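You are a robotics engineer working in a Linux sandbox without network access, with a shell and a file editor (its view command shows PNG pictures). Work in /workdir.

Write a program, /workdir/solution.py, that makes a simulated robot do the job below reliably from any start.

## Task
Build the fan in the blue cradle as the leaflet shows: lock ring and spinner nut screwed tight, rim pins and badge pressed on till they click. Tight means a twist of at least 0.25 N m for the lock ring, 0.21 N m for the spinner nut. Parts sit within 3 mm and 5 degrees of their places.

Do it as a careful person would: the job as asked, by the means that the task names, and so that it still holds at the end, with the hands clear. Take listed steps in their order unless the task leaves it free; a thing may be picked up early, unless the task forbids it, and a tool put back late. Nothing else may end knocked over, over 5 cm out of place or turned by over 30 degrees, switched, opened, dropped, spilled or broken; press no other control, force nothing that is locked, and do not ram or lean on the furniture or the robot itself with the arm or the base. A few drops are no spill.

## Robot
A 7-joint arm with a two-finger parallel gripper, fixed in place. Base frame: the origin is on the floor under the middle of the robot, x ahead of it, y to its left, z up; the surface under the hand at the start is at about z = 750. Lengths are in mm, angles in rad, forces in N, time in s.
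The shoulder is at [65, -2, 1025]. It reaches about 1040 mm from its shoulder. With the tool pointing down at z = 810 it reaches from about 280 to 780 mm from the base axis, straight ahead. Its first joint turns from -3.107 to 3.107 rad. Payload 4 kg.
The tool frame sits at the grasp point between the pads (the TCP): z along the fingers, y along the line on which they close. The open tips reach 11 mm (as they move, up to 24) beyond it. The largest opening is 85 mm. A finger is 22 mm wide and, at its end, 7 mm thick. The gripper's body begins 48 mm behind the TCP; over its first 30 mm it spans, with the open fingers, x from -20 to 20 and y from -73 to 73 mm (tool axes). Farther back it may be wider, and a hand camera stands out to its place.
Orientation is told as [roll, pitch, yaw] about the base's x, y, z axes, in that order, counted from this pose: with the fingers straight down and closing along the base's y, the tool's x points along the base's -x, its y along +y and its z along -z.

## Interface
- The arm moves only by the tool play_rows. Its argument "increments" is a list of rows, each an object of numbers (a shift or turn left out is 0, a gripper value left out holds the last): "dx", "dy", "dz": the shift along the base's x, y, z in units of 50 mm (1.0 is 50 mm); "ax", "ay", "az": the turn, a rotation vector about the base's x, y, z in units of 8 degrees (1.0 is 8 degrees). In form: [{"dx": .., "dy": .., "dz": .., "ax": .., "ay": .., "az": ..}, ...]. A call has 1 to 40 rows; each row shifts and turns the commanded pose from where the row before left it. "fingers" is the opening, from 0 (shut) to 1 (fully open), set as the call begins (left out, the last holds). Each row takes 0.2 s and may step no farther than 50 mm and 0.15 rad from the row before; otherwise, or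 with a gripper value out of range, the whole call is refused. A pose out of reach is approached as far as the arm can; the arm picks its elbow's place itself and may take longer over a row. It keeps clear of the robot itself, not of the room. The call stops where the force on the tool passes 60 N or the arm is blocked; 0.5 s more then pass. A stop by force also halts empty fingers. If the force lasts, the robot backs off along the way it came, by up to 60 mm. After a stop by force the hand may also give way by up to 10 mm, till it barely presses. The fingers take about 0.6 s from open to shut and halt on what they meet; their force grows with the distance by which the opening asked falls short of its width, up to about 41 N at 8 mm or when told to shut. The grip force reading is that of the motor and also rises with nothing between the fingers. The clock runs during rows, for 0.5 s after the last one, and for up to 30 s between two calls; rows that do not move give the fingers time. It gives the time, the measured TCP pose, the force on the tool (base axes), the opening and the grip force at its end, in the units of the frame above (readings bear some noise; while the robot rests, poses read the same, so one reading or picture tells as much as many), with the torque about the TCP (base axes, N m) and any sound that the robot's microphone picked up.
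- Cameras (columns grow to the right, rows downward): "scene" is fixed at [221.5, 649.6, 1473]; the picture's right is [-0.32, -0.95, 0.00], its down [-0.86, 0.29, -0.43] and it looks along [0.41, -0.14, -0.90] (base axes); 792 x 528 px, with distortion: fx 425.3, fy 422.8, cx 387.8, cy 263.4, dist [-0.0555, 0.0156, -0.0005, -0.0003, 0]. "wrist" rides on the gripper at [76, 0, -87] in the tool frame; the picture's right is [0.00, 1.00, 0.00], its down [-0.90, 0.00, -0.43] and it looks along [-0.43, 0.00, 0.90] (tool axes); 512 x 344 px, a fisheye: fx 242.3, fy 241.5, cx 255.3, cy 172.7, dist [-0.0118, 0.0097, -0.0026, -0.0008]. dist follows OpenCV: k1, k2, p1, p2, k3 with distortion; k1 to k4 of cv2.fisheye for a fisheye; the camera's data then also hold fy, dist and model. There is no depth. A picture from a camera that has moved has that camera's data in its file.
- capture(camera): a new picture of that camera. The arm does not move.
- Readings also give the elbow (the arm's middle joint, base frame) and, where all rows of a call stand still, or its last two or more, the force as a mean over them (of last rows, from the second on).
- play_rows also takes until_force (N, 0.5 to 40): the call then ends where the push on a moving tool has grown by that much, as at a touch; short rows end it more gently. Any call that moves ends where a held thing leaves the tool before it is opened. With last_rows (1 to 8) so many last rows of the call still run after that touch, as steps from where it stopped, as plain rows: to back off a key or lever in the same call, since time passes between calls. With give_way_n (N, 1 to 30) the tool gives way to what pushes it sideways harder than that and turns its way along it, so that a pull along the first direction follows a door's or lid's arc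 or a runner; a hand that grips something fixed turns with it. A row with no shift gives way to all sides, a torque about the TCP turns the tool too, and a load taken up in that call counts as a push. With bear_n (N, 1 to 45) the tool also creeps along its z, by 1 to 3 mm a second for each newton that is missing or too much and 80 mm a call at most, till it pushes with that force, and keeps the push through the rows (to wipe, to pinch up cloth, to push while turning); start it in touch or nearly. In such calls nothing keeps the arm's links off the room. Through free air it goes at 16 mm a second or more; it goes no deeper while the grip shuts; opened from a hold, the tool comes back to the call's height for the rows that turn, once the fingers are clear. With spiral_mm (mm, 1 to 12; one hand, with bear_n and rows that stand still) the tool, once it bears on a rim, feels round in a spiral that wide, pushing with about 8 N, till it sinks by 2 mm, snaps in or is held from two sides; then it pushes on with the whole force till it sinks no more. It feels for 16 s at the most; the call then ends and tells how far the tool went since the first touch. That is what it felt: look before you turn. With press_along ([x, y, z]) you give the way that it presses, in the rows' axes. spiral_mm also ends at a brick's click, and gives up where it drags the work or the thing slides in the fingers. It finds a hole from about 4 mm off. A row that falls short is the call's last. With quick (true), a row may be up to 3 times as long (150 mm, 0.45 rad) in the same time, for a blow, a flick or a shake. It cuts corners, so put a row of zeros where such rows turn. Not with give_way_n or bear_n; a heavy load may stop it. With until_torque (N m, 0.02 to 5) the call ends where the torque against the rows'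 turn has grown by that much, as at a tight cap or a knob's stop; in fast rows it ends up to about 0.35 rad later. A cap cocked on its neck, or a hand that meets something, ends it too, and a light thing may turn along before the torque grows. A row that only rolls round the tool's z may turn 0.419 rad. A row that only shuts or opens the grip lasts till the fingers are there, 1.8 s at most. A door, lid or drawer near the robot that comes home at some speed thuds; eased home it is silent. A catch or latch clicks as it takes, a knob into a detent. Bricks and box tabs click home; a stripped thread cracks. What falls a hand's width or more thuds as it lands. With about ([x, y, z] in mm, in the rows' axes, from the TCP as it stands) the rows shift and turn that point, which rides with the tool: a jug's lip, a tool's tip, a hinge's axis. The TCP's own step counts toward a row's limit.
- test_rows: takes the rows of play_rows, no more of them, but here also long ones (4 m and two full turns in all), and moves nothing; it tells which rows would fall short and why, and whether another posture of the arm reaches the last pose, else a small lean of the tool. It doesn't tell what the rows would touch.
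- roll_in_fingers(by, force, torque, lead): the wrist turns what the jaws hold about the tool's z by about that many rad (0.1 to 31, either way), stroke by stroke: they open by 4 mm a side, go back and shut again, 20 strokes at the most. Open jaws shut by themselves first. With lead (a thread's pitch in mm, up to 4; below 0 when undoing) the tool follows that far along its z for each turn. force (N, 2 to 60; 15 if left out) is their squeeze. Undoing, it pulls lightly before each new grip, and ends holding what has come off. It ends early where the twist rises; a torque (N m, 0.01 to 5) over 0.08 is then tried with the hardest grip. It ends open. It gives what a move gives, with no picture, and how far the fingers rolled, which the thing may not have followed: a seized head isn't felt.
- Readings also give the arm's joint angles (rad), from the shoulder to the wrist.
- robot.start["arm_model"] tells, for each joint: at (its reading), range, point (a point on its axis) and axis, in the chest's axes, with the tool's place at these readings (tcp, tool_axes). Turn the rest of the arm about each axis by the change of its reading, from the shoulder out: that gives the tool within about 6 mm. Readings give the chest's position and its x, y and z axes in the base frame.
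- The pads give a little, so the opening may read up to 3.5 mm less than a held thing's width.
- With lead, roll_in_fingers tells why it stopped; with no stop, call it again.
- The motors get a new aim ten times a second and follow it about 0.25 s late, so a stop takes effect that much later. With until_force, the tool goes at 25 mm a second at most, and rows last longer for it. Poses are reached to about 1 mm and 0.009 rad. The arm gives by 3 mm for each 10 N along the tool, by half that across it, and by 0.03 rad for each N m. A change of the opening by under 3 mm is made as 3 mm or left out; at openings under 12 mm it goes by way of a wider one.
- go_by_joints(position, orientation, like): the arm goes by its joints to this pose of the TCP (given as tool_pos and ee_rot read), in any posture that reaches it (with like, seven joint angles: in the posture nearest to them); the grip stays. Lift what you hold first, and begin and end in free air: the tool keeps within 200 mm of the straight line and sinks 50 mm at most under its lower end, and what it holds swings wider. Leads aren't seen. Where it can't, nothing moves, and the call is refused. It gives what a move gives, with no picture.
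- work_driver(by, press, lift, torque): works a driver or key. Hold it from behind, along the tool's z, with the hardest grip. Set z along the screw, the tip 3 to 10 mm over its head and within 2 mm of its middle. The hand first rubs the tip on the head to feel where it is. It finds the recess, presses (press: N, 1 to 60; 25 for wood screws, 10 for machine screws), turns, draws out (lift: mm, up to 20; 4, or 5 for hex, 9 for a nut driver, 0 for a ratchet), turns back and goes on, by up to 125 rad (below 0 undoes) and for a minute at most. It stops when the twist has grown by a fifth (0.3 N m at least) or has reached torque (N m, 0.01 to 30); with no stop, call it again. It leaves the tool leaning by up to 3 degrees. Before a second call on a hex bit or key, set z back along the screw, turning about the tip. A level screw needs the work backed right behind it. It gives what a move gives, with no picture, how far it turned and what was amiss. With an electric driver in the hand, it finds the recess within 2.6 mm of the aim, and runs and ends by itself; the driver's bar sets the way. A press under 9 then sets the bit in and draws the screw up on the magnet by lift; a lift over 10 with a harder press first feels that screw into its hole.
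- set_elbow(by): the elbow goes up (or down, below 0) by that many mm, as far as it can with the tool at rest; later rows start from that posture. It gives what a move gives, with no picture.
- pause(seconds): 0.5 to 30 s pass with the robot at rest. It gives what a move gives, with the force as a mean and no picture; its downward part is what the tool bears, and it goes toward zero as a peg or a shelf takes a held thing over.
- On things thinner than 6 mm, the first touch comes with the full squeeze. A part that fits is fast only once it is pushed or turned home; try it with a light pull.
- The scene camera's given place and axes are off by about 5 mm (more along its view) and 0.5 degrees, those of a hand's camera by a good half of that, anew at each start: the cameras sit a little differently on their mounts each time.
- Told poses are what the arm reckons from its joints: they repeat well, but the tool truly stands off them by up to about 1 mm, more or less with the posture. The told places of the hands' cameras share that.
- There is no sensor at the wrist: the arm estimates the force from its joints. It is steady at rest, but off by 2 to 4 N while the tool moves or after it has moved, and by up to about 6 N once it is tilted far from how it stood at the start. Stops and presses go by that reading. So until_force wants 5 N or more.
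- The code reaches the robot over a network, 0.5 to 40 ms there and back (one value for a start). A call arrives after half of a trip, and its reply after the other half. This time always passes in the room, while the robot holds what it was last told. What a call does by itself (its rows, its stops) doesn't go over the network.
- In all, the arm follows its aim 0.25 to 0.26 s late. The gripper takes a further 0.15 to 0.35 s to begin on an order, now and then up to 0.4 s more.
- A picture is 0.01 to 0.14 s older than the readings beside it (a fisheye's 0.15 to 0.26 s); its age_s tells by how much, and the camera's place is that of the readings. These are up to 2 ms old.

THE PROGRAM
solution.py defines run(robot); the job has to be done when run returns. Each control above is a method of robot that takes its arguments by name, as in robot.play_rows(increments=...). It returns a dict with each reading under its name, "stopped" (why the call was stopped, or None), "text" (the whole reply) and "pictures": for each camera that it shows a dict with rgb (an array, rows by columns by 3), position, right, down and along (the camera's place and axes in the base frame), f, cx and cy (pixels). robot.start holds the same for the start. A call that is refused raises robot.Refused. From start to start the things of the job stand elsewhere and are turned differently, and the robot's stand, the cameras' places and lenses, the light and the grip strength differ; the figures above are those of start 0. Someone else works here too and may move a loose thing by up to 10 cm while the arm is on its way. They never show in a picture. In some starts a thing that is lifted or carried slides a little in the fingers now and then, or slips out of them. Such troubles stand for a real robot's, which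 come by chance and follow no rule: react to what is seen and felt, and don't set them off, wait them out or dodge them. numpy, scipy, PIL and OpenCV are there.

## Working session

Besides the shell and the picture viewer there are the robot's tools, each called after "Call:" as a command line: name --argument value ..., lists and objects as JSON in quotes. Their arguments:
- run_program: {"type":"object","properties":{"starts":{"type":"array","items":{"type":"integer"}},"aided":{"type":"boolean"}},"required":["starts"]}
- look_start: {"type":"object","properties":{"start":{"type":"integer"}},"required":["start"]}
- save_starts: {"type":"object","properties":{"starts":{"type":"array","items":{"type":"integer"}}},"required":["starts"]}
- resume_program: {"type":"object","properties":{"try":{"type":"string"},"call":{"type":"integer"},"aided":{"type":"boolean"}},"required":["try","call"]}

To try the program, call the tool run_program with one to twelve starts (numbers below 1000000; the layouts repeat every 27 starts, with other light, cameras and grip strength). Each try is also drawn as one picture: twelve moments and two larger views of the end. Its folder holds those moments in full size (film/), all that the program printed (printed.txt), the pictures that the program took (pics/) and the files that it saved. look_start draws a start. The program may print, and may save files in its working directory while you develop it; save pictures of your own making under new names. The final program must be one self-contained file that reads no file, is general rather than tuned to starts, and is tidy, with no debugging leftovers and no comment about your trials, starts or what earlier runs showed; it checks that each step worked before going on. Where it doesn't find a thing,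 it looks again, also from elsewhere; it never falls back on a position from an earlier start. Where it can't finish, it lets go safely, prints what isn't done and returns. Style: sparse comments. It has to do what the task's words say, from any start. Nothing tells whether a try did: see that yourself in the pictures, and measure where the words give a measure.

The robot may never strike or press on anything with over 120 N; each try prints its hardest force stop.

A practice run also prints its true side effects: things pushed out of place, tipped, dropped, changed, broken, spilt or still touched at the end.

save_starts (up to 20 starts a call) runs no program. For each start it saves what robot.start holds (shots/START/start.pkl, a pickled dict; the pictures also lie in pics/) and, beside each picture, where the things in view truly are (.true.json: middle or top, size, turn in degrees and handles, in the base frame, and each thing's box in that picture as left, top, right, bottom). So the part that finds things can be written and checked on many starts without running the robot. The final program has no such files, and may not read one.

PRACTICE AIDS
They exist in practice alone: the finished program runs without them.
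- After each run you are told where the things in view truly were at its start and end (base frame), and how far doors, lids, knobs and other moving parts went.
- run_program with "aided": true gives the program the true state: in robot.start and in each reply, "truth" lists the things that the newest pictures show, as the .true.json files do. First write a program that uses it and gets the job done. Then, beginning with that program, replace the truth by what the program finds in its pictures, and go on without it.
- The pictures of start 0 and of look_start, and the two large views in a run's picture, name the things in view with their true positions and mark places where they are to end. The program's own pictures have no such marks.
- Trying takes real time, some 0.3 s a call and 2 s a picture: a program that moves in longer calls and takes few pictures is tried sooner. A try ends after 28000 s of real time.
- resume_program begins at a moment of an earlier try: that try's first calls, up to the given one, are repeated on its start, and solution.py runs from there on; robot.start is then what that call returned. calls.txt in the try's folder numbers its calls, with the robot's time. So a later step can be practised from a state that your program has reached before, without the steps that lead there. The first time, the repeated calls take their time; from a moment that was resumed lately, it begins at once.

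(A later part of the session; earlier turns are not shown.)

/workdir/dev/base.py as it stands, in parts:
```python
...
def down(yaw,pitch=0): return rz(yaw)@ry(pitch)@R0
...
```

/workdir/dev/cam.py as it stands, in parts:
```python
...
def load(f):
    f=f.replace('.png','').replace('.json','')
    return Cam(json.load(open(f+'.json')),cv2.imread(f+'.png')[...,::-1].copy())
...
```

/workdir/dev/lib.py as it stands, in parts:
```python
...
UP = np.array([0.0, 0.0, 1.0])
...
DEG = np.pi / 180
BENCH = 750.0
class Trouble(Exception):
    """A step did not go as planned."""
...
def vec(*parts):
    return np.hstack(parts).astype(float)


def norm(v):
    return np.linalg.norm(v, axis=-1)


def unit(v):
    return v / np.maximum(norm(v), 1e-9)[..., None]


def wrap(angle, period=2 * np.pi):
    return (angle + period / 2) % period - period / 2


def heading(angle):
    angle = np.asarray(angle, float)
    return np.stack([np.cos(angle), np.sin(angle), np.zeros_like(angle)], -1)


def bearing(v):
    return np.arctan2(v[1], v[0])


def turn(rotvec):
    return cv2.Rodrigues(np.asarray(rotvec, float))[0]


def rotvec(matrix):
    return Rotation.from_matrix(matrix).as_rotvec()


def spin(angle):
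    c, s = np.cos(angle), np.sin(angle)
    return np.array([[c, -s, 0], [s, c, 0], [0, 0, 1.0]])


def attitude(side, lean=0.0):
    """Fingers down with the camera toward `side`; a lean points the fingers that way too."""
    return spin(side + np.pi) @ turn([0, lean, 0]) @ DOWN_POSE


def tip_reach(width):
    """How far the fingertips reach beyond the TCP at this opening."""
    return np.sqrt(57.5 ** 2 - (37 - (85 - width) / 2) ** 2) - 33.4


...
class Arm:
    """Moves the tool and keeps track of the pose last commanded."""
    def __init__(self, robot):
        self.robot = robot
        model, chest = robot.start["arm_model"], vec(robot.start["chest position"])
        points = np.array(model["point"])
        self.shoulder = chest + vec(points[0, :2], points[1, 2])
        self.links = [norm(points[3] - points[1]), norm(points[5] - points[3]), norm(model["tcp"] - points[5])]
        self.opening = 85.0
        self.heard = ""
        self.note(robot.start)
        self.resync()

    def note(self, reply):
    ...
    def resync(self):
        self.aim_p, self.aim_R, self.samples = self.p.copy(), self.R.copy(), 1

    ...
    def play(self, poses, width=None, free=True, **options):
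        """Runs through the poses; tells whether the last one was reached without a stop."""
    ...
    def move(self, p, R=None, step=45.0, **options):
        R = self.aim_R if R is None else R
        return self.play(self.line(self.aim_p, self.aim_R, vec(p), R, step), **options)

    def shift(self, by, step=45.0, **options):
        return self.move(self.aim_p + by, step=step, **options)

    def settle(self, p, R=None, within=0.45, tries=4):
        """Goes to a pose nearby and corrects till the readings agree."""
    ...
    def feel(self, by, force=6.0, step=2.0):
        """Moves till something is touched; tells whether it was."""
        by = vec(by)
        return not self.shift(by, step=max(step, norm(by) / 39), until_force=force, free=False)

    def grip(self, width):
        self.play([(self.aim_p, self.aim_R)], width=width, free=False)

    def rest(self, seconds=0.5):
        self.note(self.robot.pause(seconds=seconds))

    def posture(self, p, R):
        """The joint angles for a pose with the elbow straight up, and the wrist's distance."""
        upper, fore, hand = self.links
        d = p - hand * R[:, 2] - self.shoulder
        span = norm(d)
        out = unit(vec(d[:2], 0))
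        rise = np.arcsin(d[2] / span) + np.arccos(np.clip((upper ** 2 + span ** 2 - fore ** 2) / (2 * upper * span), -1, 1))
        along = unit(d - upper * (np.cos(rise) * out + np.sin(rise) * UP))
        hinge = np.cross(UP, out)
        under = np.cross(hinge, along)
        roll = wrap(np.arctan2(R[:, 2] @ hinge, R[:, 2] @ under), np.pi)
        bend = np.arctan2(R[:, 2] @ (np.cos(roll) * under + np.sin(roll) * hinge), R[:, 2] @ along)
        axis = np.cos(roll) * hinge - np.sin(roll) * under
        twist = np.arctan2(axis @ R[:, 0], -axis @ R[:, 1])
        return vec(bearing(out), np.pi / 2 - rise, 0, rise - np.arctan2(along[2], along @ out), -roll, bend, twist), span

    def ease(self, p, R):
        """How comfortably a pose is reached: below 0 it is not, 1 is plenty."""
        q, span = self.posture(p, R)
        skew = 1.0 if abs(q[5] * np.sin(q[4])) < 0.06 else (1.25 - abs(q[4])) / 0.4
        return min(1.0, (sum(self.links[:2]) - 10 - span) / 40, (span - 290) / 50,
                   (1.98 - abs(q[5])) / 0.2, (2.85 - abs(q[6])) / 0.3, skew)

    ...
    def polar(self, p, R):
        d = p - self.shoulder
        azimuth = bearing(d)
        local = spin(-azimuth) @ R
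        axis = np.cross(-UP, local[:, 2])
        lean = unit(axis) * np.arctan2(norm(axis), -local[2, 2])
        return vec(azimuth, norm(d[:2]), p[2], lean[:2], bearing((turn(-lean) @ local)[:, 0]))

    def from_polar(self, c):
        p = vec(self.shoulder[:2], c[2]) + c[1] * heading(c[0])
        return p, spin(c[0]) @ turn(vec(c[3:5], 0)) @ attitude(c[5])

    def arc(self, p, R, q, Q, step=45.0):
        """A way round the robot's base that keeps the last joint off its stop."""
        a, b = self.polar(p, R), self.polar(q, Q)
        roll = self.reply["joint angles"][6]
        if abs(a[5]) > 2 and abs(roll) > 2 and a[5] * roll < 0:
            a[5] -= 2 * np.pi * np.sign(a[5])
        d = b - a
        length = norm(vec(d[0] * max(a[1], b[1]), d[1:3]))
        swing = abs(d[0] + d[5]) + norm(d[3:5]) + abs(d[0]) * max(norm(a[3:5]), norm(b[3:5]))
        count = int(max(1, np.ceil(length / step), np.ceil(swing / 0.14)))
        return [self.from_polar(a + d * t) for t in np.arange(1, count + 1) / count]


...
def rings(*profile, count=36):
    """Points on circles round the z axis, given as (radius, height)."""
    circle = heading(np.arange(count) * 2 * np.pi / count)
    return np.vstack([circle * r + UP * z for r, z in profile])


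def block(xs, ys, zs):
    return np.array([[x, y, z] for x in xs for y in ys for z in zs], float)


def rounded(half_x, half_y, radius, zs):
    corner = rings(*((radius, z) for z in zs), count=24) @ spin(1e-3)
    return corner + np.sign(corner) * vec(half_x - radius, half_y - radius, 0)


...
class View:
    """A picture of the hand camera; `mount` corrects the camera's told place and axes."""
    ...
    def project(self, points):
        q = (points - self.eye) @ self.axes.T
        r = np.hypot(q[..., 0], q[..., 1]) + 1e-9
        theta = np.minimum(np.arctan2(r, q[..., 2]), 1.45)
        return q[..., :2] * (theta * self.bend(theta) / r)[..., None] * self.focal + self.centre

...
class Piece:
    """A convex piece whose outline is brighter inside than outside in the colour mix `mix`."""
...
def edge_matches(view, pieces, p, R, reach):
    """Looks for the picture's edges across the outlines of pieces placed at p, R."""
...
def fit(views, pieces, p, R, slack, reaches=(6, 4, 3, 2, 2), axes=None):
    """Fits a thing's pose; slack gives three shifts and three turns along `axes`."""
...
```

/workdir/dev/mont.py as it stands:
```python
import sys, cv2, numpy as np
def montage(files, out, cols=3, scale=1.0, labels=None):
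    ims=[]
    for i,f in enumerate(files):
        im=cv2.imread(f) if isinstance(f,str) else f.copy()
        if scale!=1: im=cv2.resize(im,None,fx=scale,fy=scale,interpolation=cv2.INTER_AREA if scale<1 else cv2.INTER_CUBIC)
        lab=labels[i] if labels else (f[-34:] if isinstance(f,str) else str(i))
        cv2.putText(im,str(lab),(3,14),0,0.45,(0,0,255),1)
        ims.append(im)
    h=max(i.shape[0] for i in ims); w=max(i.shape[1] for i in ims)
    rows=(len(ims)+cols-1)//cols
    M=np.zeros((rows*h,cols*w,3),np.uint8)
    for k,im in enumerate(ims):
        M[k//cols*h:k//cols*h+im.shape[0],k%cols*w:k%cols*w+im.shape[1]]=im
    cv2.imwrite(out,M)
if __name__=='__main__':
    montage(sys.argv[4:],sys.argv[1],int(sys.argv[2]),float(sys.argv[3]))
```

View /workdir/view/a.png

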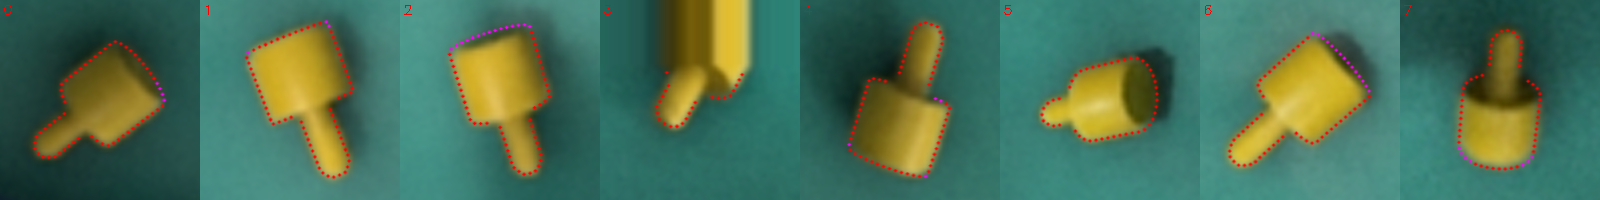

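```bash
cd /workdir && cat > src/d_parts.py <<'EOF'


# ---------------------------------------------------------------- the parts

PALE, BLACK, GOLD, HOLE = (1, -0.3, 0), (0.3, -1, -0.8), (1, 0, -0.6), (-1, -0.3, 0)
SIXTH = np.pi / 3
LUG_CIRCLE = 114.0


def sixfold(points, mix, **options):
    return [Piece(points @ spin(i * SIXTH).T, mix, **options) for i in range(6)]


def drum(radius, low, high):
    return radius, radius, radius, low, high


class Kind:
    """A sort of thing: its outlines, its bulk as rounded prisms, and where it is pinched."""

    def __init__(self, name, pieces, bulk, width=None, level=None):
        self.name, self.pieces, self.bulk, self.width, self.level = name, pieces, np.array(bulk, float), width, level
        self.radius = np.hypot(*(self.bulk[:, :2] - self.bulk[:, 2:3]).T).max() + self.bulk[:, 2].max()
        self.height = self.bulk[:, 4].max()
        self.skin = np.vstack([rounded(x, y, r, np.linspace(low, high, int(high - low) // 25 + 2))
                               for x, y, r, low, high in bulk])


MOTOR = Kind("motor", [
    Piece(rounded(27.8, 24.8, 7.8, (0, 60)), (0.6, -1, -0.5)),
    Piece(rings((18.3, 60), (18.3, 63.2), count=6), (1, 1, 1), solid=False, keep=lambda p, n: p[:, 2] < 62),
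    Piece(rings((13.6, 63), (13.6, 79)), (1, 1, 1), solid=False, keep=lambda p, n: p[:, 2] > 70, weight=0.4),
    Piece(rings((4, 79), (4, 126), count=12), None)],
    [(28, 25, 7, 0, 60), drum(14, 60, 79), drum(4, 79, 126)], 27.5, 65)
REAR_GUARD = Kind("rear guard", [
    Piece(rings((36, 0), (36, 4)), BLACK, solid=False),
    Piece(rings((18.2, 1.7), count=6), (-0.3, 1, 0.8), solid=False, weight=2),
    Piece(rings((105.7, 31.5), (105.7, 39.7), count=72), BLACK),
    *sixfold(block((105, 121.8), (-10.6, 10.6), (31.5, 43.5)), BLACK, weight=2)],
    [drum(60, 0, 12), drum(100, 10, 32), drum(122, 31, 44)], 6, 30)
RING = Kind("lock ring", [
    Piece(rings((24.5, 0), (24.5, 14)), PALE), Piece(rings((14.05, 14)), HOLE, solid=False)],
    [drum(25, 0, 14)], 49, 2.5)
COLLAR = Kind("shaft collar", [
    Piece(rings((8.7, 10)), GOLD, solid=False), Piece(rings((4.2, 10)), HOLE, solid=False),
    Piece(rings((8.8, 0), (8.8, 10)), BLACK, solid=False, keep=lambda p, n: p[:, 2] < 1, weight=0.4)],
    [drum(9, 0, 10)], 17.5, 2.0)
IMPELLER = Kind("impeller", [
    Piece(rings((20.9, 21.8)), (1, 0, -0.3), weight=0.5), Piece(rings((4.2, 21.8)), HOLE, solid=False, weight=2)],
    [drum(90, 0, 22)], 42, 13)
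NUT = Kind("spinner nut", [Piece(rings((14.4, 0), (14.4, 18.3), (11.5, 22)), BLACK)], [drum(15, 0, 22)], 29, 5)
FRONT_GUARD = Kind("front guard", [
    Piece(rings((21.8, 42), (21.8, 57.3)), BLACK), Piece(rings((6.5, 57), (6.5, 64), count=12), None),
    Piece(rings((105.3, 0), (105.3, 8), count=72), BLACK, solid=False, keep=lambda p, n: p[:, 2] < 1, weight=0.3),
    *sixfold(block((108, 122), (-7.5, 7.5), (4,)), (1, 0, 0), solid=False, weight=2,
             keep=lambda p, n: norm(p[:, :2]) > 111),
    *sixfold(rings((2.65, 4), count=16) + vec(LUG_CIRCLE, 0, 0), (-1, 0, 0), solid=False, weight=2)],
    [drum(122, 0, 4), drum(106, 0, 20), drum(92, 20, 36), drum(66, 36, 44), drum(22, 42, 64)], 43.5, 46)
PIN = Kind("rim pin", [
    Piece(rings((6.4, 0), (6.4, 10.9), count=24), GOLD),
    Piece(rings((2.4, 0), (2.4, -9.2), (1.3, -10.7), count=12), GOLD, weight=2)],
    [drum(6.5, 0, 11), drum(2.5, -11, 0)], 13, 2.0)
BADGE = Kind("badge", [
    Piece(rings((20.8, 0), (20.8, 9.8), (19.8, 11)), GOLD),
    Piece(rings((13.2, 11)), (1, 0.5, 0), solid=False), Piece(rings((14.8, 11)), (-1, -0.5, 0), solid=False)],
    [drum(21, 0, 11)], 41.5, 2.0)

RACK_AT = vec(-170, 0, 0)
RACK_HOLES = [vec(0, 34 * (i - 2.5), 16) for i in range(6)]
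CRADLE = Kind("cradle", [
    Piece(block((-37.35, 37.35), (-40.35, 40.35), (10, 36)), (-1, 0, 1)),
    Piece(rounded(60, 65, 10.7, (0, 10)), PALE, solid=False, keep=lambda p, n: p[:, 2] > 5),
    Piece(rounded(15.15, 100.1, 5, (16,)) + RACK_AT, (0, -0.5, 1), solid=False),
    *[Piece(rings((2.4, 0), count=16) + RACK_AT + hole, (0, 0, -1), solid=False, weight=3) for hole in RACK_HOLES]],
    [(60, 65, 10, 0, 12), (37.5, 40.5, 1, 10, 36)])
RACK = Kind("rack", [], [(15.2, 100.2, 5, 0, 16)])
LEAFLET = Kind("leaflet", [], [(100, 212, 1, 0, 300)])


class Thing:
    def __init__(self, kind, p, R):
        self.kind, self.p, self.R = kind, p, R

    def distance(self, points):
        local = ((points - self.p) @ self.R)[:, None]
        half, radius, (low, high) = self.kind.bulk[:, :2], self.kind.bulk[:, 2], self.kind.bulk[:, 3:].T
        q = np.abs(local[..., :2]) - half + radius[:, None]
        aside = norm(np.maximum(q, 0)) + np.minimum(q.max(-1), 0) - radius
        above = np.maximum(low - local[..., 2], local[..., 2] - high)
        return (np.hypot(np.maximum(aside, 0), np.maximum(above, 0)) + np.minimum(np.maximum(aside, above), 0)).min(1)


def loft(*sections):
    """Points on a solid given by rectangles (x0, x1, y0, y1, z)."""
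    points = []
    for a, b in zip(sections, sections[1:]):
        for x0, x1, y0, y1, z in np.linspace(a, b, int(abs(a[4] - b[4])) // 12 + 2):
            xs, ys = np.linspace(x0, x1, int(x1 - x0) // 7 + 2), np.linspace(y0, y1, int(y1 - y0) // 12 + 2)
            points += [block(xs, (y0, y1), (z,)), block((x0, x1), ys, (z,))]
    return np.unique(np.vstack(points), axis=0)


HAND_BODY = np.vstack([
    loft((-20, 20, -20, 20, -48), (-28, 28, -34, 34, -78)), loft((66, 97, -17, 17, -79), (40, 99, -20, 20, -120)),
    loft((35, 82, -46, 46, -132), (35, 82, -46, 46, -167)), loft((-59, -30, -21, 21, -79), (-59, -30, -21, 21, -121)),
    rings(*((39 if z > -160 else 50, z) for z in range(-85, -370, -25)), count=16)])


def hand_skin(width):
    """Points all over the hand, in tool axes."""
    gap, tip = width / 2, tip_reach(width)
    finger = loft((-11, 11, gap, gap + 8, tip), (-11, 11, gap, gap + 13, tip - 12), (-11, 11, gap, gap + 15, tip - 37),
                  (-20, 20, gap + 1, gap + 31, tip - 42), (-20, 20, 15, 58 + 0.35 * gap, -66), (-20, 20, 15, 60, -85))
    return np.vstack([finger, finger * [1, -1, 1], HAND_BODY])


def pinch(spot, side, lean, width):
    """The tool's pose with the pads' lowest edge at `spot`, shut on something that wide."""
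    R = attitude(side, lean)
    edge = vec(-np.clip(lean / 0.06, -9, 9), 0, tip_reach(width))
    return spot - R @ edge + UP * (11 - abs(edge[0])) * abs(np.sin(lean)), R
EOF
cat > src/e_cell.py <<'EOF'


# ---------------------------------------------------------------- getting about

class Cell:
    """The arm among the things on the bench."""

    def __init__(self, robot):
        self.robot, self.arm = robot, Arm(robot)
        self.mount = np.zeros(6)
        self.things = []
        self.held = self.hold = None

    def look(self):
        arm = self.arm
        arm.rest()
        return View(self.robot.capture(camera="wrist")["pictures"]["wrist"], self.mount, arm.p, arm.R, arm.width)

    def skin(self, width=None):
        points = hand_skin(self.arm.opening if width is None else width)
        if self.held:
            points = np.vstack([hand_skin(self.held.kind.width), self.held.kind.skin @ self.hold[1].T + self.hold[0]])
        return points

    def room(self, skin, p, R, ignore=(), floor=True, enough=30.0, things=None):
        """The gap between `skin`, carried by the tool at p, R, and everything else."""
        points = skin @ R.T + p
        gap = min(enough, points[:, 2].min() - BENCH) if floor else enough
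        for thing in self.things if things is None else things:
            if thing is not self.held and thing not in ignore:
                near = norm(points - thing.p) < np.hypot(thing.kind.radius, thing.kind.height) + gap
                if near.any():
                    gap = min(gap, thing.distance(points[near]).min())
        return gap

    def route(self, p, R, margin=16.0):
        """The lowest clear way to a pose: up, round the base and down."""
        arm, skin = self.arm, self.skin()
        a, b = arm.polar(arm.aim_p, arm.aim_R), arm.polar(p, R)
        roll = arm.reply["joint angles"][6]
        if abs(a[5]) > 2 and abs(roll) > 2 and a[5] * roll < 0:
            a[5] -= 2 * np.pi * np.sign(a[5])
        tight = [self.room(skin, arm.aim_p, arm.aim_R) - 3, self.room(skin, p, R) - 3]
        low = max(a[2], b[2])
        for cost in range(14):
            for pull in range(min(cost, 4) + 1):
                over = [c.copy() for c in (a, b)]
                for c in over:
                    c[1], c[2] = min(c[1], max(c[1] - 25 * pull ** 1.7, 380)), low + 22 * (cost - pull)
                legs = [arm.arc(c, d) for c, d in zip([a, *over], [*over, b])]
                needs = min(margin, tight[0]), min(margin, max(tight) + 3), min(margin, tight[1])
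                if all(arm.span(*pose) < arm.longest and self.room(skin, *pose, enough=need) >= need
                       for i, need in ((1, needs[1]), (0, needs[0]), (2, needs[2])) for pose in legs[i]):
                    return sum(legs, []) or [(p, R)]
        raise Trouble("no clear way")

    def travel(self, p, R):
        arm = self.arm
        arm.play(self.route(p, R))
        if arm.reply["stopped"]:
            raise Trouble("stopped on the way: " + str(arm.reply["stopped"]))
        arm.raise_elbow()
        if norm(arm.p - p) > 4 or norm(rotvec(arm.R @ R.T)) > 0.04:
            raise Trouble("pose not reached")

    def carrying(self, p, R):
        """The tool's pose that brings the held thing to p, R."""
        tool = R @ self.hold[1].T
        return p - tool @ self.hold[0], tool

    def held_pose(self):
        return self.arm.p + self.arm.R @ self.hold[0], self.arm.R @ self.hold[1]
EOF
python - <<'EOF'
s=open('/workdir/src/b_arm.py').read()
a=s.index('    def arc(self')
s=s[:a]+'''    def arc(self, a, b, step=45.0):
        """Poses from a to b, both as polar() gives them, round the robot's base."""
        d = b - a
        length = norm(vec(d[0] * max(a[1], b[1]), d[1:3]))
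        swing = abs(d[0] + d[5]) + norm(d[3:5]) + abs(d[0]) * max(norm(a[3:5]), norm(b[3:5]))
        count = int(np.ceil(max(length / step, swing / 0.135) - 1e-3))
        return [self.from_polar(a + d * t / count) for t in range(1, count + 1)]

    def raise_elbow(self):
        """Undoes the elbow's drift to the side."""
        wrist = self.p - self.links[2] * self.R[:, 2] - self.shoulder
        if abs((self.reply["elbow"] - self.shoulder) @ unit(np.cross(UP, wrist))) > 45:
            self.note(self.robot.set_elbow(by=80))
            self.resync()
'''
s=s.replace('''    def posture(self, p, R):
        """The joint angles for a pose with the elbow straight up, and the wrist's distance."""''','''    def span(self, p, R):
        return norm(p - self.links[2] * R[:, 2] - self.shoulder)

    def posture(self, p, R):
        """The joint angles for a pose with the elbow straight up, and the wrist's distance."""''')
s=s.replace("        self.opening = 85.0\n","        self.longest = sum(self.links[:2]) - 8\n        self.opening = 85.0\n",1)
open('/workdir/src/b_arm.py','w').write(s)
EOF
cat > dev/dbg.py <<'EOF'


# ==== dev helpers
import pickle as _pk, time as _time, json as _json, os as _os, traceback as _tb
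np.set_printoptions(precision=2, suppress=True, linewidth=200)
_LOG = open('log.txt', 'w')
def log(*a):
    print(*a, file=_LOG, flush=True)
def dump(name, obj):
    _pk.dump(obj, open(name + '.pkl', 'wb'))
_KEYS = ('time', 'tool_pos', 'ee_rot', 'force', 'wrist_torque', 'width', 'grip_force', 'joint angles', 'elbow', 'chest position', 'chest axes', 'truth')
class Spy:
    def __init__(self, robot, n=0):
        self._r, self.n, self.start, self.Refused = robot, n, robot.start, robot.Refused
        self.truth = robot.start.get('truth'); self.last = robot.start
    def __getattr__(self, name):
        f = getattr(self._r, name)
        def call(**k):
            self.n += 1
            try: r = f(**k)
            except self.Refused as e:
                log(f'  #{self.n} {name} REFUSED {e}'); raise
            if r.get('truth'): self.truth = r['truth']
            if 'tool_pos' in r: self.last = r
            extra = [l for l in r['text'].split('\n') if l.split(':')[0] not in _KEYS and not l.startswith(('mean force', 'picture', 'wrist', 'scene'))]
            opts = {a: (round(b, 2) if isinstance(b, float) else b) for a, b in k.items() if a not in ('increments', 'like', 'position', 'orientation')}
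            if name != 'capture' and (name != 'pause' or extra):
                log(f"  #{self.n} {name[:4]}{len(k.get('increments', ''))or''} {opts or ''} t{r.get('time')} p{r.get('tool_pos')} f{r.get('mean force', r.get('force'))} m{r.get('wrist_torque')} w{r.get('width')} g{r.get('grip_force')}", ' | '.join(extra)[:400])
            return r
        return call
_KINDS = {k.name: k for k in list(globals().values()) if isinstance(k, Kind)}
class _P(_pk.Pickler):
    def persistent_id(self, o):
        if isinstance(o, Kind): return o.name
        if isinstance(o, Spy): return '@robot'
class _U(_pk.Unpickler):
    def persistent_load(self, i): return self.robot if i == '@robot' else _KINDS[i]
    def find_class(self, m, n): return globals()[n] if n in globals() and isinstance(globals()[n], type) else super().find_class(m, n)
def _flat(o, seen):
    if isinstance(o, Kind): return ('@kind', o.name)
    if isinstance(o, Spy): return ('@robot',)
    if isinstance(o, View): return None
    if type(o).__name__ in globals() and hasattr(o, '__dict__') and not isinstance(o, np.ndarray):
        if id(o) not in seen:
            seen[id(o)] = None; seen[id(o)] = (type(o).__name__, {k: _flat(v, seen) for k, v in o.__dict__.items()})
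        return ('@obj', id(o))
    if isinstance(o, list): return [_flat(v, seen) for v in o]
    if isinstance(o, dict): return {k: _flat(v, seen) for k, v in o.items() if k not in ('pictures',) and not isinstance(k, Kind)}
    return o
def checkpoint(job, name):
    seen = {}; root = _flat(job, seen)
    dump('ck_' + name, (root, seen, job.robot.n, job.robot.last['time'])); log(f'== checkpoint {name} call {job.robot.n} t={job.robot.last["time"]}')
def restore(robot, folder, name):
    root, seen, n, t = _pk.load(open(f'/workdir/runs/{folder}/ck_{name}.pkl', 'rb'))
    spy = Spy(robot, n); objs = {i: object.__new__(globals()[c]) for i, (c, _) in seen.items()}
    def un(o):
        if isinstance(o, tuple) and o and isinstance(o[0], str):
            if o[0] == '@kind': return _KINDS[o[1]]
            if o[0] == '@robot': return spy
            if o[0] == '@obj': return objs[o[1]]
        if isinstance(o, list): return [un(v) for v in o]
        if isinstance(o, dict): return {k: un(v) for k, v in o.items()}
        return o
    for i, (c, d) in seen.items(): objs[i].__dict__.update(un(d))
    log('restored', name, n, t, robot.start.get('time'))
    return un(root)
_shot = [0]
def snap(view, items, tag, scale=2):
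    im = cv2.resize(np.clip(view.rgb[..., ::-1], 0, 255).astype(np.uint8), None, fx=scale, fy=scale, interpolation=cv2.INTER_CUBIC)
    for pieces, p, R in items:
        m = edge_matches(view, pieces, p, R, 2)
        for a, b in zip(view.project(m[:, :3] @ R.T + p), m):
            ok = b[7] > .5 and abs((a - b[3:5]) @ b[5:7]) < .9
            cv2.circle(im, tuple(np.round(((a + .5) * scale - .5) * 8).astype(int)), 6, (0, 0, 255) if ok else (255, 0, 255), -1, cv2.LINE_AA, 3)
    _shot[0] += 1
    cv2.imwrite(f's{_shot[0]:02d}_{tag.replace(" ", "_")}.jpg', im)
EOF
cat > dev/x_base.py <<'EOF'
TRUE = {'fan motor': MOTOR, 'dished rear guard': REAR_GUARD, 'shaft collar': COLLAR, 'small impeller': IMPELLER, 'small front guard': FRONT_GUARD,
        'lock ring': RING, 'spinner nut': NUT, 'centre badge': BADGE, 'rim pin': PIN, 'leaflet': LEAFLET}
def from_truth(t):
    k = TRUE[t['name']]; R = spin(t['yaw'] * DEG); p = vec(t['centre'][:2], t['foot_top_z'][0])
    if k is IMPELLER: p = p + R @ vec(-6.3, 4.6, 0)
    if k is PIN: R = R @ turn([0, -t['tilt'] * DEG, 0]); p = vec(t['centre']) + UP * .5
    if k is LEAFLET:
        R = spin(t['yaw'] * DEG + np.pi / 2); R = R if R[:, 0] @ p > 0 else spin(np.pi) @ R
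        front = p - 96.5 * R[:, 0]; R = R @ turn([0, 26.8 * DEG, 0]); p = front + 100 * R[:, 0]
    return Thing(k, p, R)
def setup(robot, s):
    c = Cell(Spy(robot)); arm = c.arm
    c.things = [from_truth(t) for t in robot.start['truth']]
    c.mount, C, a = _pk.load(open('/workdir/dev/cal9.pkl', 'rb'))[s]
    c.cradle = Thing(CRADLE, C, spin(a))
    c.things += [c.cradle, Thing(RACK, C + spin(a) @ RACK_AT, spin(a))]
    if not any(t.kind is LEAFLET for t in c.things):
        R = spin(a) @ turn([0, 26.8 * DEG, 0]); c.things.append(Thing(LEAFLET, C + spin(a) @ vec(215, -105, 0) + 100 * R[:, 0], R))
    return c
def one(c, kind): return [t for t in c.things if t.kind is kind][0]
def told(c, *names):
    c.robot.capture(camera='scene')
    for t in c.robot.truth:
        if not names or TRUE[t['name']] in names:
            th = from_truth(t)
            log('   TRUTH', t['name'], (th.p - c.cradle.p) @ c.cradle.R, 'yaw', round(wrap(t['yaw'] * DEG - bearing(c.cradle.R[:, 0])) / DEG), 'tilt', t['tilt'], t['foot_top_z'], {k: v for k, v in t.items() if k not in ('name', 'centre', 'size', 'yaw', 'tilt', 'foot_top_z', 'box')})
def best_grasp(c, thing, options, opening, extra=lambda p, R: 1):
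    best = None; skin = hand_skin(opening)
    for spot, side, lean in options:
        p, R = pinch(spot, side, lean, thing.kind.width)
        e = min(c.arm.ease(p, R), c.arm.ease(p + 45 * UP, R), extra(p, R))
        if e <= 0: continue
        gap = min(c.room(skin, p + h * UP, R, [thing], False, 12) for h in (0, 20, 45))
        score = min(e * 2, 1) + gap / 12 - abs(lean) * 3 - .05 * abs(c.arm.polar(p, R)[5]) - (9 if gap < 2 else 0)
        if best is None or score > best[0]: best = (score, spot, side, lean, gap, e)
    log('grasp', thing.kind.name, best)
    return best[1:4]
def refit(c, thing, yaw=0.0):
    v = c.look()
    p, R, q = fit([v], thing.kind.pieces, thing.p, thing.R, [4, 4, 0, 0, 0, yaw])
    log('fit', thing.kind.name, p - thing.p, rotvec(R @ thing.R.T) / DEG, round(q, 2)); thing.p, thing.R = p, R
    snap(v, [(thing.kind.pieces, p, R)], thing.kind.name)
def in_hand(c, slack=(3, .5, 3, .03, .1, .05)):
    v = c.look(); p0, R0 = c.held_pose()
    p, R, q = fit([v], c.held.kind.pieces, p0, R0, slack, axes=c.arm.R)
    log('in hand', c.held.kind.name, (p - p0) @ c.arm.R, rotvec(R @ R0.T) @ c.arm.R / DEG, round(q, 2))
    snap(v, [(c.held.kind.pieces, p, R)], 'hand ' + c.held.kind.name)
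    return (p - c.arm.p) @ c.arm.R, c.arm.R.T @ R
def grab(c, thing, options, opening, yaw=0.0, extra=lambda p, R: 1):
    arm = c.arm
    spot, side, lean = best_grasp(c, thing, options, opening, extra)
    rel = (spot - thing.p) @ thing.R; R0 = thing.R
    p, R = pinch(spot, side, lean, thing.kind.width)
    if arm.opening < 80: arm.grip(85)
    c.travel(p + UP * 45, R)
    refit(c, thing, yaw)
    p, R = pinch(thing.p + thing.R @ rel, side + rotvec(thing.R @ R0.T)[2], lean, thing.kind.width)
    arm.move(p + UP * 25, R, width=opening); arm.settle(p + UP * 25, R)
    arm.feel(p - arm.p, 8, 4); arm.settle(p, R)
    arm.grip(0)
    c.held, c.hold = thing, ((thing.p - arm.p) @ arm.R, arm.R.T @ thing.R)
    in_hand(c)
    arm.shift(UP * 30, step=15)
def round_options(thing, leans=(0, 12, 24, 36)):
    return [(thing.p + UP * thing.kind.level, s * DEG, l * DEG) for s in range(0, 360, 15) for l in leans]
def release(c, opening, up=40):
    c.held.p, c.held.R = c.held_pose(); c.held = None
    c.arm.grip(opening); c.arm.shift(UP * up, step=20)
EOF
cat > dev/x1.py <<'EOF'
def run(robot):
    c = setup(robot, 3); arm = c.arm
    arm.swing(*arm.from_polar(vec(0.5, 470, 1000, 0, 0, 0)))
    m = one(c, MOTOR); seat = c.cradle.p + 10 * UP
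    def goals(R): return [c.cradle.R @ spin(a) for a in (np.pi / 2, -np.pi / 2)]
    grab(c, m, round_options(m), 50, .1)
    c.hold = in_hand(c)
    G = max(goals(0), key=lambda G: arm.ease(*c.carrying(seat + 50 * UP, G)) - .1 * abs(arm.polar(*c.carrying(seat, G))[5]))
    c.travel(*c.carrying(seat + 45 * UP, G))
    c.hold = in_hand(c)
    arm.settle(*c.carrying(seat + 30 * UP, G))
    arm.feel(-33 * UP, 8); log('motor at', c.held_pose()[0] - seat)
    release(c, 50, 70); told(c, MOTOR)
    m.p, m.R = seat, G; refit(c, m, .1)
    checkpoint(c, 'motor')
    g = one(c, REAR_GUARD)
    opts = [(g.p + g.R @ (heading(a) * 102.7) + UP * 30, bearing(g.R @ heading(a)) + s, 0) for a in np.arange(30, 360, 60) * DEG for s in (np.pi / 2, -np.pi / 2)]
    grab(c, g, opts, 26, .1)
    c.hold = in_hand(c, (3, 3, 3, .1, .1, .05))
    checkpoint(c, 'rg_held')
    seat = m.p + 60 * UP
    G = max([m.R @ spin(i * SIXTH) for i in range(6)], key=lambda G: min(arm.ease(*c.carrying(seat + h * UP, G)) for h in (0, 90)) - .1 * abs(arm.polar(*c.carrying(seat, G))[5] - arm.polar(arm.p, arm.R)[5]))
    c.travel(*c.carrying(seat + 85 * UP, G))
    c.hold = in_hand(c, (3, 3, 3, .1, .1, .05))
    arm.settle(*c.carrying(seat + 24 * UP, G))
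    in_hand(c, (3, 3, 3, .1, .1, .05))
    arm.feel(-27 * UP, 6); log('guard at', c.held_pose()[0] - seat)
    in_hand(c, (3, 3, 3, .1, .1, .05))
    release(c, 26, 50); told(c, MOTOR, REAR_GUARD)
    refit(c, g, .1)
    checkpoint(c, 'rg')
EOF
cat > dev/build.sh <<'EOF'
#!/bin/bash
# usage: build.sh [experiment.py ...]
cd /workdir
cat src/*.py > dev/lib.py
if [ -n "$1" ]; then cat src/*.py dev/dbg.py "$@" > solution.py; else cp dev/lib.py solution.py; fi
python -m py_compile solution.py
EOF
dev/build.sh dev/x_base.py dev/x1.py
```

```text
(no output)
```

Call:
run_program --starts '[3]' --aided true

```text
start 3: the program ran to its end; ended at 62 s after 53 calls; force stops 0; side effects: none; picture: runs/010_start3/film.png
truly, at the start (base frame, mm): fan motor middle [608.0, 35.0, 813.0], turned 24.0 degrees; dished rear guard middle [384.0, 496.0, 772.0], turned -86.0 degrees; shaft collar middle [534.0, -56.0, 755.0], turned 74.0 degrees; small impeller middle [663.0, 418.0, 761.0], turned -165.0 degrees; small front guard middle [380.0, -103.0, 782.0], turned -95.0 degrees; lock ring middle [457.0, -338.0, 757.0], turned -27.0 degrees; spinner nut middle [656.0, -237.0, 761.0], turned -29.0 degrees; centre badge middle [569.0, 598.0, 755.0], turned -90.0 degrees; rim pin middle [346.0, 169.0, 756.0], turned 23.0 degrees; rim pin middle [488.0, 81.0, 756.0], turned 102.0 degrees; rim pin middle [379.0, 306.0, 756.0], turned -139.0 degrees; rim pin middle [439.0, 339.0, 756.0], turned 156.0 degrees; rim pin middle [625.0, 132.0, 756.0], turned -105.0 degrees; rim pin middle [536.0, 49.0, 756.0], turned 109.0 degrees; leaflet middle [789.0, 76.0, 883.0], turned -85.0 degrees
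truly, at the end (base frame, mm): fan motor middle [470.0, 190.0, 823.0], turned 90.0 degrees; dished rear guard middle [470.0, 190.0, 842.0], turned -89.0 degrees; shaft collar middle [534.0, -56.0, 755.0], turned 74.0 degrees; small impeller middle [663.0, 418.0, 761.0], turned -165.0 degrees; small front guard middle [380.0, -103.0, 782.0], turned -95.0 degrees; lock ring middle [457.0, -338.0, 757.0], turned -27.0 degrees; spinner nut middle [656.0, -237.0, 761.0], turned -29.0 degrees; centre badge middle [569.0, 598.0, 755.0], turned -90.0 degrees; rim pin middle [346.0, 169.0, 756.0], turned 23.0 degrees; rim pin middle [488.0, 81.0, 756.0], turned 102.0 degrees; rim pin middle [379.0, 306.0, 756.0], turned -139.0 degrees; rim pin middle [439.0, 339.0, 756.0], turned 156.0 degrees; rim pin middle [625.0, 132.0, 756.0], turned -105.0 degrees; rim pin middle [536.0, 49.0, 756.0], turned 109.0 degrees; leaflet middle [789.0, 76.0, 883.0], turned -85.0 degrees
```

```bash
cd /workdir && cut -c1-330 runs/010_start3/log.txt; python dev/mont.py view/a.png 4 0.48 runs/010_start3/s*.jpg; tail -2 runs/010_start3/calls.txt
```

```text
  #1 go_b  t8.6 p[472.2, 225.7, 999.7] f[0.3, -1.5, -0.6] m[0.17, -0.05, -0.04] w85.2 g0.1 
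grasp motor (np.float64(1.9968023959601562), array([608.,  35., 815.]), 0.0, 0.0, 12, 1.0)
  #2 play9  t11.1 p[608.5, 34.1, 883.5] f[0.4, -0.2, 1.2] m[-0.04, 0.07, -0.02] w85.2 g0.1 joints allow a turn about the tool's z of: [3.665, -3.84]
fit motor [0.02 0.23 0.  ] [ 0.    0.   -0.25] 0.63
  #5 play1 {'fingers': 0.59} t13.5 p[607.7, 35.1, 864.0] f[-0.1, -0.1, 1.2] m[-0.1, -0.12, -0.27] w49.9 g0.1 joints allow a turn about the tool's z of: [3.665, -3.84]
  #6 play1  t14.2 p[607.8, 35.2, 864.3] f[-0.1, 0.4, 1.2] m[-0.18, -0.19, -0.07] w49.9 g0.1 joints allow a turn about the tool's z of: [3.665, -3.84]
  #7 play7 {'until_force': 8} t16.2 p[607.7, 35.0, 837.4] f[-0.9, -1.3, 2.0] m[0.26, -0.27, 0.04] w49.9 g0.1 joints allow a turn about the tool's z of: [3.665, -3.84]
  #8 play1  t16.9 p[607.9, 35.0, 837.8] f[-0.9, -1.1, 2.0] m[0.24, -0.28, 0.02] w49.9 g0.1 joints allow a turn about the tool's z of: [3.665, -3.84]
  #9 play1 {'fingers': 0.0} t18.8 p[608.2, 35.5, 838.1] f[-0.6, -0.49, 1.18] m[0.03, -0.27, 0.06] w27.1 g36.3 joints allow a turn about the tool's z of: [3.665, -3.84]
in hand motor [-0.35 -0.45  0.37] [ 0.07 -0.05  0.08] 0.56
  #12 play2  t20.9 p[607.8, 35.2, 868.4] f[-2.5, 0.4, -4.5] m[0.07, -0.29, 0.11] w27.1 g36.6 joints allow a turn about the tool's z of: [3.665, -3.84]
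in hand motor [-0.45 -0.54  0.36] [ 0.23 -0.17 -0.59] 0.7
  #15 play10  t24.6 p[470.2, 190.5, 893.5] f[0.0, -1.1, -4.4] m[0.27, -0.1, -0.17] w27.1 g36.2 joints allow a turn about the tool's z of: [4.712, -3.316]
in hand motor [ 1.01  0.42 -1.79] [-0.64  0.5   2.81] 0.5
  #18 play1  t26.4 p[470.8, 189.7, 877.1] f[-1.2, -0.3, -2.7] m[-0.08, -0.33, -0.03] w27.1 g36.2 joints allow a turn about the tool's z of: [4.887, -3.316]
  #19 play17 {'until_force': 8} t28.3 p[470.9, 190.0, 870.3] f[-0.4, 0.0, -1.6] m[-0.14, 0.12, -0.23] w27.1 g36.7 joints allow a turn about the tool's z of: [4.887, -3.316] | stopped in row 7: the force on the tool changed by as much as was asked; the commanded pose now lies on the row's line, as far along as the tool got
motor at [-0.02  0.25 23.63]
  #20 play1 {'fingers': 0.59} t29.5 p[470.9, 190.0, 870.4] f[-0.78, 0.0, 0.18] m[-0.12, -0.06, -0.05] w50.4 g0.1 joints allow a turn about the tool's z of: [4.887, -3.316]
  #21 play4  t30.8 p[470.6, 189.7, 940.8] f[0.4, -0.4, -0.4] m[0.01, 0.08, -0.09] w50.4 g0.1 joints allow a turn about the tool's z of: [4.887, -3.316]
   TRUTH fan motor [-0.47 -0.88 10.  ] yaw 90 tilt 0 [760.0, 886.0] {}
fit motor [-0.38  0.33  0.  ] [ 0.    0.   -0.22] 0.62
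== checkpoint motor call 24 t=31.9
grasp rear guard (np.float64(1.9885448090919633), array([441.43, 410.86, 780.  ]), np.float64(0.5934119456780719), 0, 12, 1.0)
  #25 play1 {'fingers': 1.0} t33.2 p[470.8, 189.6, 940.7] f[-0.45, -0.16, 0.08] m[-0.1, -0.05, -0.11] w85.2 g0.0 joints allow a turn about the tool's z of: [4.887, -3.316]
  #26 play9  t35.5 p[441.2, 411.4, 848.5] f[-0.3, -0.6, 0.1] m[0.04, -0.13, -0.14] w85.2 g0.1 joints allow a turn about the tool's z of: [3.491, -4.014]
fit rear guard [-0.45 -0.02  0.  ] [ 0.    0.   -0.41] 0.73
  #29 play1 {'fingers': 0.31} t38.0 p[440.3, 410.2, 829.5] f[-0.5, 0.4, 0.0] m[-0.18, -0.16, 0.01] w25.9 g0.0 joints allow a turn about the tool's z of: [3.491, -4.014]
  #30 play1  t38.8 p[440.3, 410.2, 829.5] f[-0.4, 0.3, -0.2] m[-0.16, -0.14, 0.02] w25.9 g0.0 joints allow a turn about the tool's z of: [3.491, -4.014]
  #31 play7 {'until_force': 8} t40.7 p[440.4, 410.5, 803.4] f[-0.4, 0.0, -1.1] m[0.05, 0.03, 0.07] w25.9 g0.0 joints allow a turn about the tool's z of: [3.491, -4.014]
  #32 play1  t41.5 p[440.4, 410.6, 803.9] f[-0.2, 0.0, -0.9] m[0.05, 0.07, 0.09] w25.9 g0.0 joints allow a turn about the tool's z of: [3.491, -4.014]
  #33 play1 {'fingers': 0.0} t42.8 p[440.9, 410.4, 804.5] f[-0.74, 0.29, -0.12] m[0.02, 0.0, 0.01] w6.5 g36.5 joints allow a turn about the tool's z of: [3.491, -4.014]
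in hand rear guard [-0.17 -0.67 -1.08] [ 1.23  0.47 -0.41] 0.62
  #36 play2  t44.9 p[440.4, 409.9, 834.5] f[-0.7, -0.2, -3.0] m[-0.06, -0.14, -0.16] w6.5 g36.8 joints allow a turn about the tool's z of: [3.491, -4.014]
in hand rear guard [-0.31  1.1   3.5 ] [-1.1   0.55 -0.48] 0.68
== checkpoint rg_held call 38 t=46.0
  #39 play11  t48.8 p[521.3, 100.7, 961.0] f[-1.2, -0.2, -0.3] m[-0.12, -0.32, 0.02] w6.5 g36.7 joints allow a turn about the tool's z of: [4.363, -3.665]
in hand rear guard [0.29 0.4  0.67] [-0.58 -0.04  0.15] 0.68
  #42 play4  t51.3 p[521.3, 100.6, 899.4] f[-0.9, -1.3, -0.1] m[-0.11, -0.15, -0.02] w6.5 g36.6 joints allow a turn about the tool's z of: [4.363, -3.665]
  #43 play1  t52.0 p[521.5, 100.7, 899.9] f[-0.8, -1.0, 0.0] m[-0.17, -0.13, -0.02] w6.8 g36.8 joints allow a turn about the tool's z of: [4.363, -3.665]
in hand rear guard [-0.46 -0.21 -0.15] [ 0.08 -0.01 -0.09] 0.58
  #46 play14 {'until_force': 6} t56.5 p[522.5, 100.1, 874.6] f[-0.2, -2.0, 3.5] m[0.04, -0.19, -0.02] w6.5 g36.4 joints allow a turn about the tool's z of: [4.363, -3.665]
guard at [ 0.48 -0.81 -0.89]
in hand rear guard [-0.28 -0.62 -1.63] [ 0.83 -0.13 -0.21] 0.55
  #49 play1 {'fingers': 0.31} t59.7 p[522.1, 100.3, 874.5] f[-0.46, -1.18, 1.04] m[0.06, -0.14, -0.05] w25.9 g0.0 joints allow a turn about the tool's z of: [4.363, -3.665]
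  #50 play3  t60.8 p[521.5, 100.8, 923.6] f[0.2, -1.2, -1.9] m[0.14, -0.11, 0.01] w25.9 g0.1 joints allow a turn about the tool's z of: [4.363, -3.665]
   TRUTH fan motor [-0.47  0.12 10.  ] yaw 90 tilt 0 [760.0, 886.0] {}
   TRUTH dished rear guard [-0.47  0.12 70.  ] yaw -89 tilt 0 [820.0, 864.0] {}
fit rear guard [-0.89  0.46  0.  ] [0.   0.   0.55] 0.6
== checkpoint rg call 53 t=61.9
52 61.9 s pause
53 61.9 s capture
```

View /workdir/view/a.png

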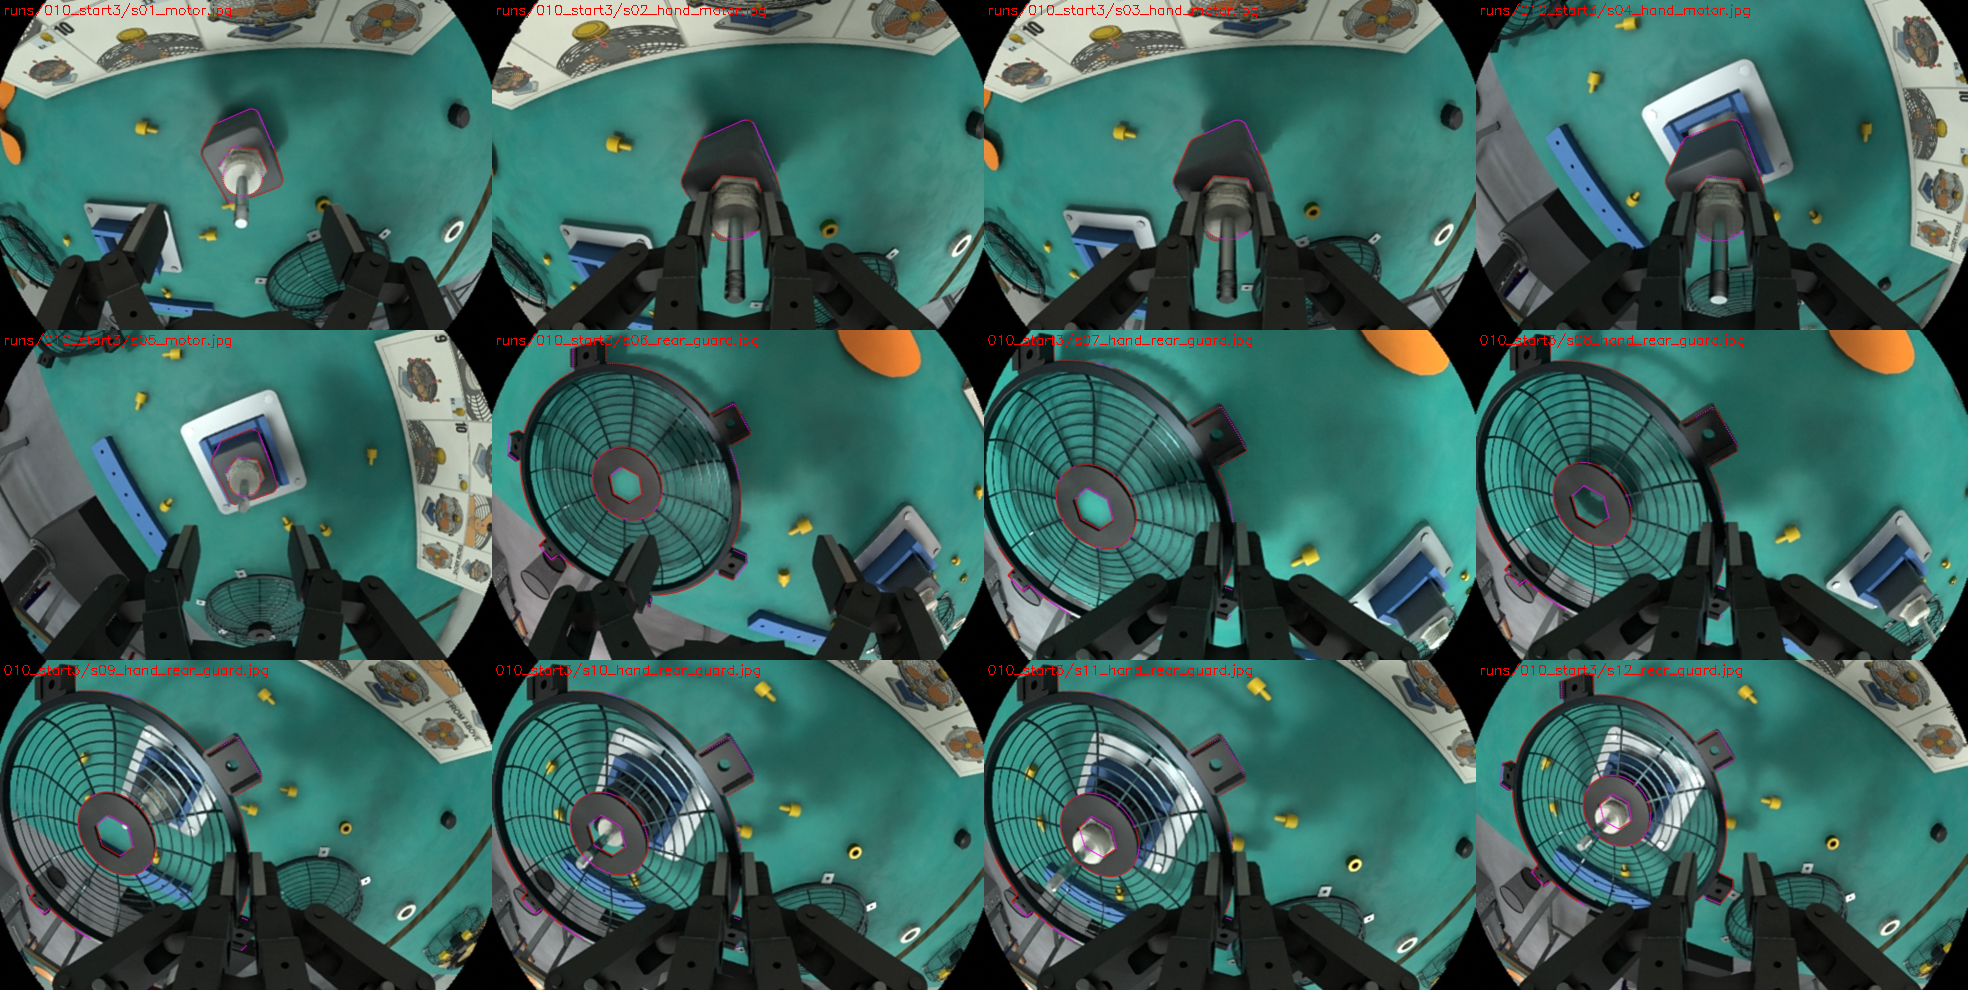

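```bash
cd /workdir && sed -i "s/('mean force', 'picture', 'wrist', 'scene')/('mean force', 'picture', 'wrist', 'scene', 'joints allow')/" dev/dbg.py && cat > dev/x2.py <<'EOF'
def run(robot):
    c = restore(robot, '010_start3', 'rg'); arm = c.arm
    m = one(c, MOTOR); r = one(c, RING)
    grab(c, r, round_options(r), 70)
    c.hold = in_hand(c, (3, .3, 3, .01, .1, 0))
    az = bearing(m.p - arm.shoulder)
    R = attitude(az + 2.4)
    def at(h): return m.p + UP * h - R @ c.hold[0], R
    c.travel(*at(140))
    arm.settle(*at(130))
    arm.move(*at(85), step=10); arm.settle(*at(85))
    checkpoint(c, 'ring_over')
    arm.feel(-25 * UP, 6); log('ring at', c.held_pose()[0] - m.p)
    in_hand(c, (3, .3, 3, .01, .1, 0))
    for k in range(5):
        poses = [(arm.aim_p, spin(-0.24 * (i + 1)) @ arm.aim_R) for i in range(4)]
        arm.play(poses, bear_n=6, until_torque=0.15)
        log('ring at', c.held_pose()[0] - m.p, arm.reply['joint angles'][6])
    told(c, RING)
    checkpoint(c, 'ring_on')
    arm.note(c.robot.roll_in_fingers(by=12.0, force=20, torque=0.1, lead=2.0)); arm.resync()
    told(c, RING); snap(c.look(), [], 'ring')
EOF
dev/build.sh dev/x_base.py dev/x2.py
```

```text
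(no output)
```

Call:
resume_program --try "010_start3" --call 53 --aided true

```text
start 3: the program ran to its end; ended at 151 s after 32 calls; force stops 0; side effects: none; picture: runs/011_start3/film.png
truly, at the start (base frame, mm): fan motor middle [608.0, 35.0, 813.0], turned 24.0 degrees; dished rear guard middle [384.0, 496.0, 772.0], turned -86.0 degrees; shaft collar middle [534.0, -56.0, 755.0], turned 74.0 degrees; small impeller middle [663.0, 418.0, 761.0], turned -165.0 degrees; small front guard middle [380.0, -103.0, 782.0], turned -95.0 degrees; lock ring middle [457.0, -338.0, 757.0], turned -27.0 degrees; spinner nut middle [656.0, -237.0, 761.0], turned -29.0 degrees; centre badge middle [569.0, 598.0, 755.0], turned -90.0 degrees; rim pin middle [346.0, 169.0, 756.0], turned 23.0 degrees; rim pin middle [488.0, 81.0, 756.0], turned 102.0 degrees; rim pin middle [379.0, 306.0, 756.0], turned -139.0 degrees; rim pin middle [439.0, 339.0, 756.0], turned 156.0 degrees; rim pin middle [625.0, 132.0, 756.0], turned -105.0 degrees; rim pin middle [536.0, 49.0, 756.0], turned 109.0 degrees; leaflet middle [789.0, 76.0, 883.0], turned -85.0 degrees
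truly, at the end (base frame, mm): fan motor middle [470.0, 190.0, 823.0], turned 89.0 degrees; dished rear guard middle [470.0, 190.0, 842.0], turned -91.0 degrees; shaft collar middle [534.0, -56.0, 755.0], turned 74.0 degrees; small impeller middle [663.0, 418.0, 761.0], turned -165.0 degrees; small front guard middle [380.0, -103.0, 782.0], turned -95.0 degrees; lock ring middle [470.0, 190.0, 836.0], turned 93.0 degrees; spinner nut middle [656.0, -237.0, 761.0], turned -29.0 degrees; centre badge middle [569.0, 598.0, 755.0], turned -90.0 degrees; rim pin middle [346.0, 169.0, 756.0], turned 23.0 degrees; rim pin middle [488.0, 81.0, 756.0], turned 102.0 degrees; rim pin middle [379.0, 306.0, 756.0], turned -139.0 degrees; rim pin middle [439.0, 339.0, 756.0], turned 156.0 degrees; rim pin middle [625.0, 132.0, 756.0], turned -105.0 degrees; rim pin middle [536.0, 49.0, 756.0], turned 109.0 degrees; leaflet middle [789.0, 76.0, 883.0], turned -85.0 degrees
```

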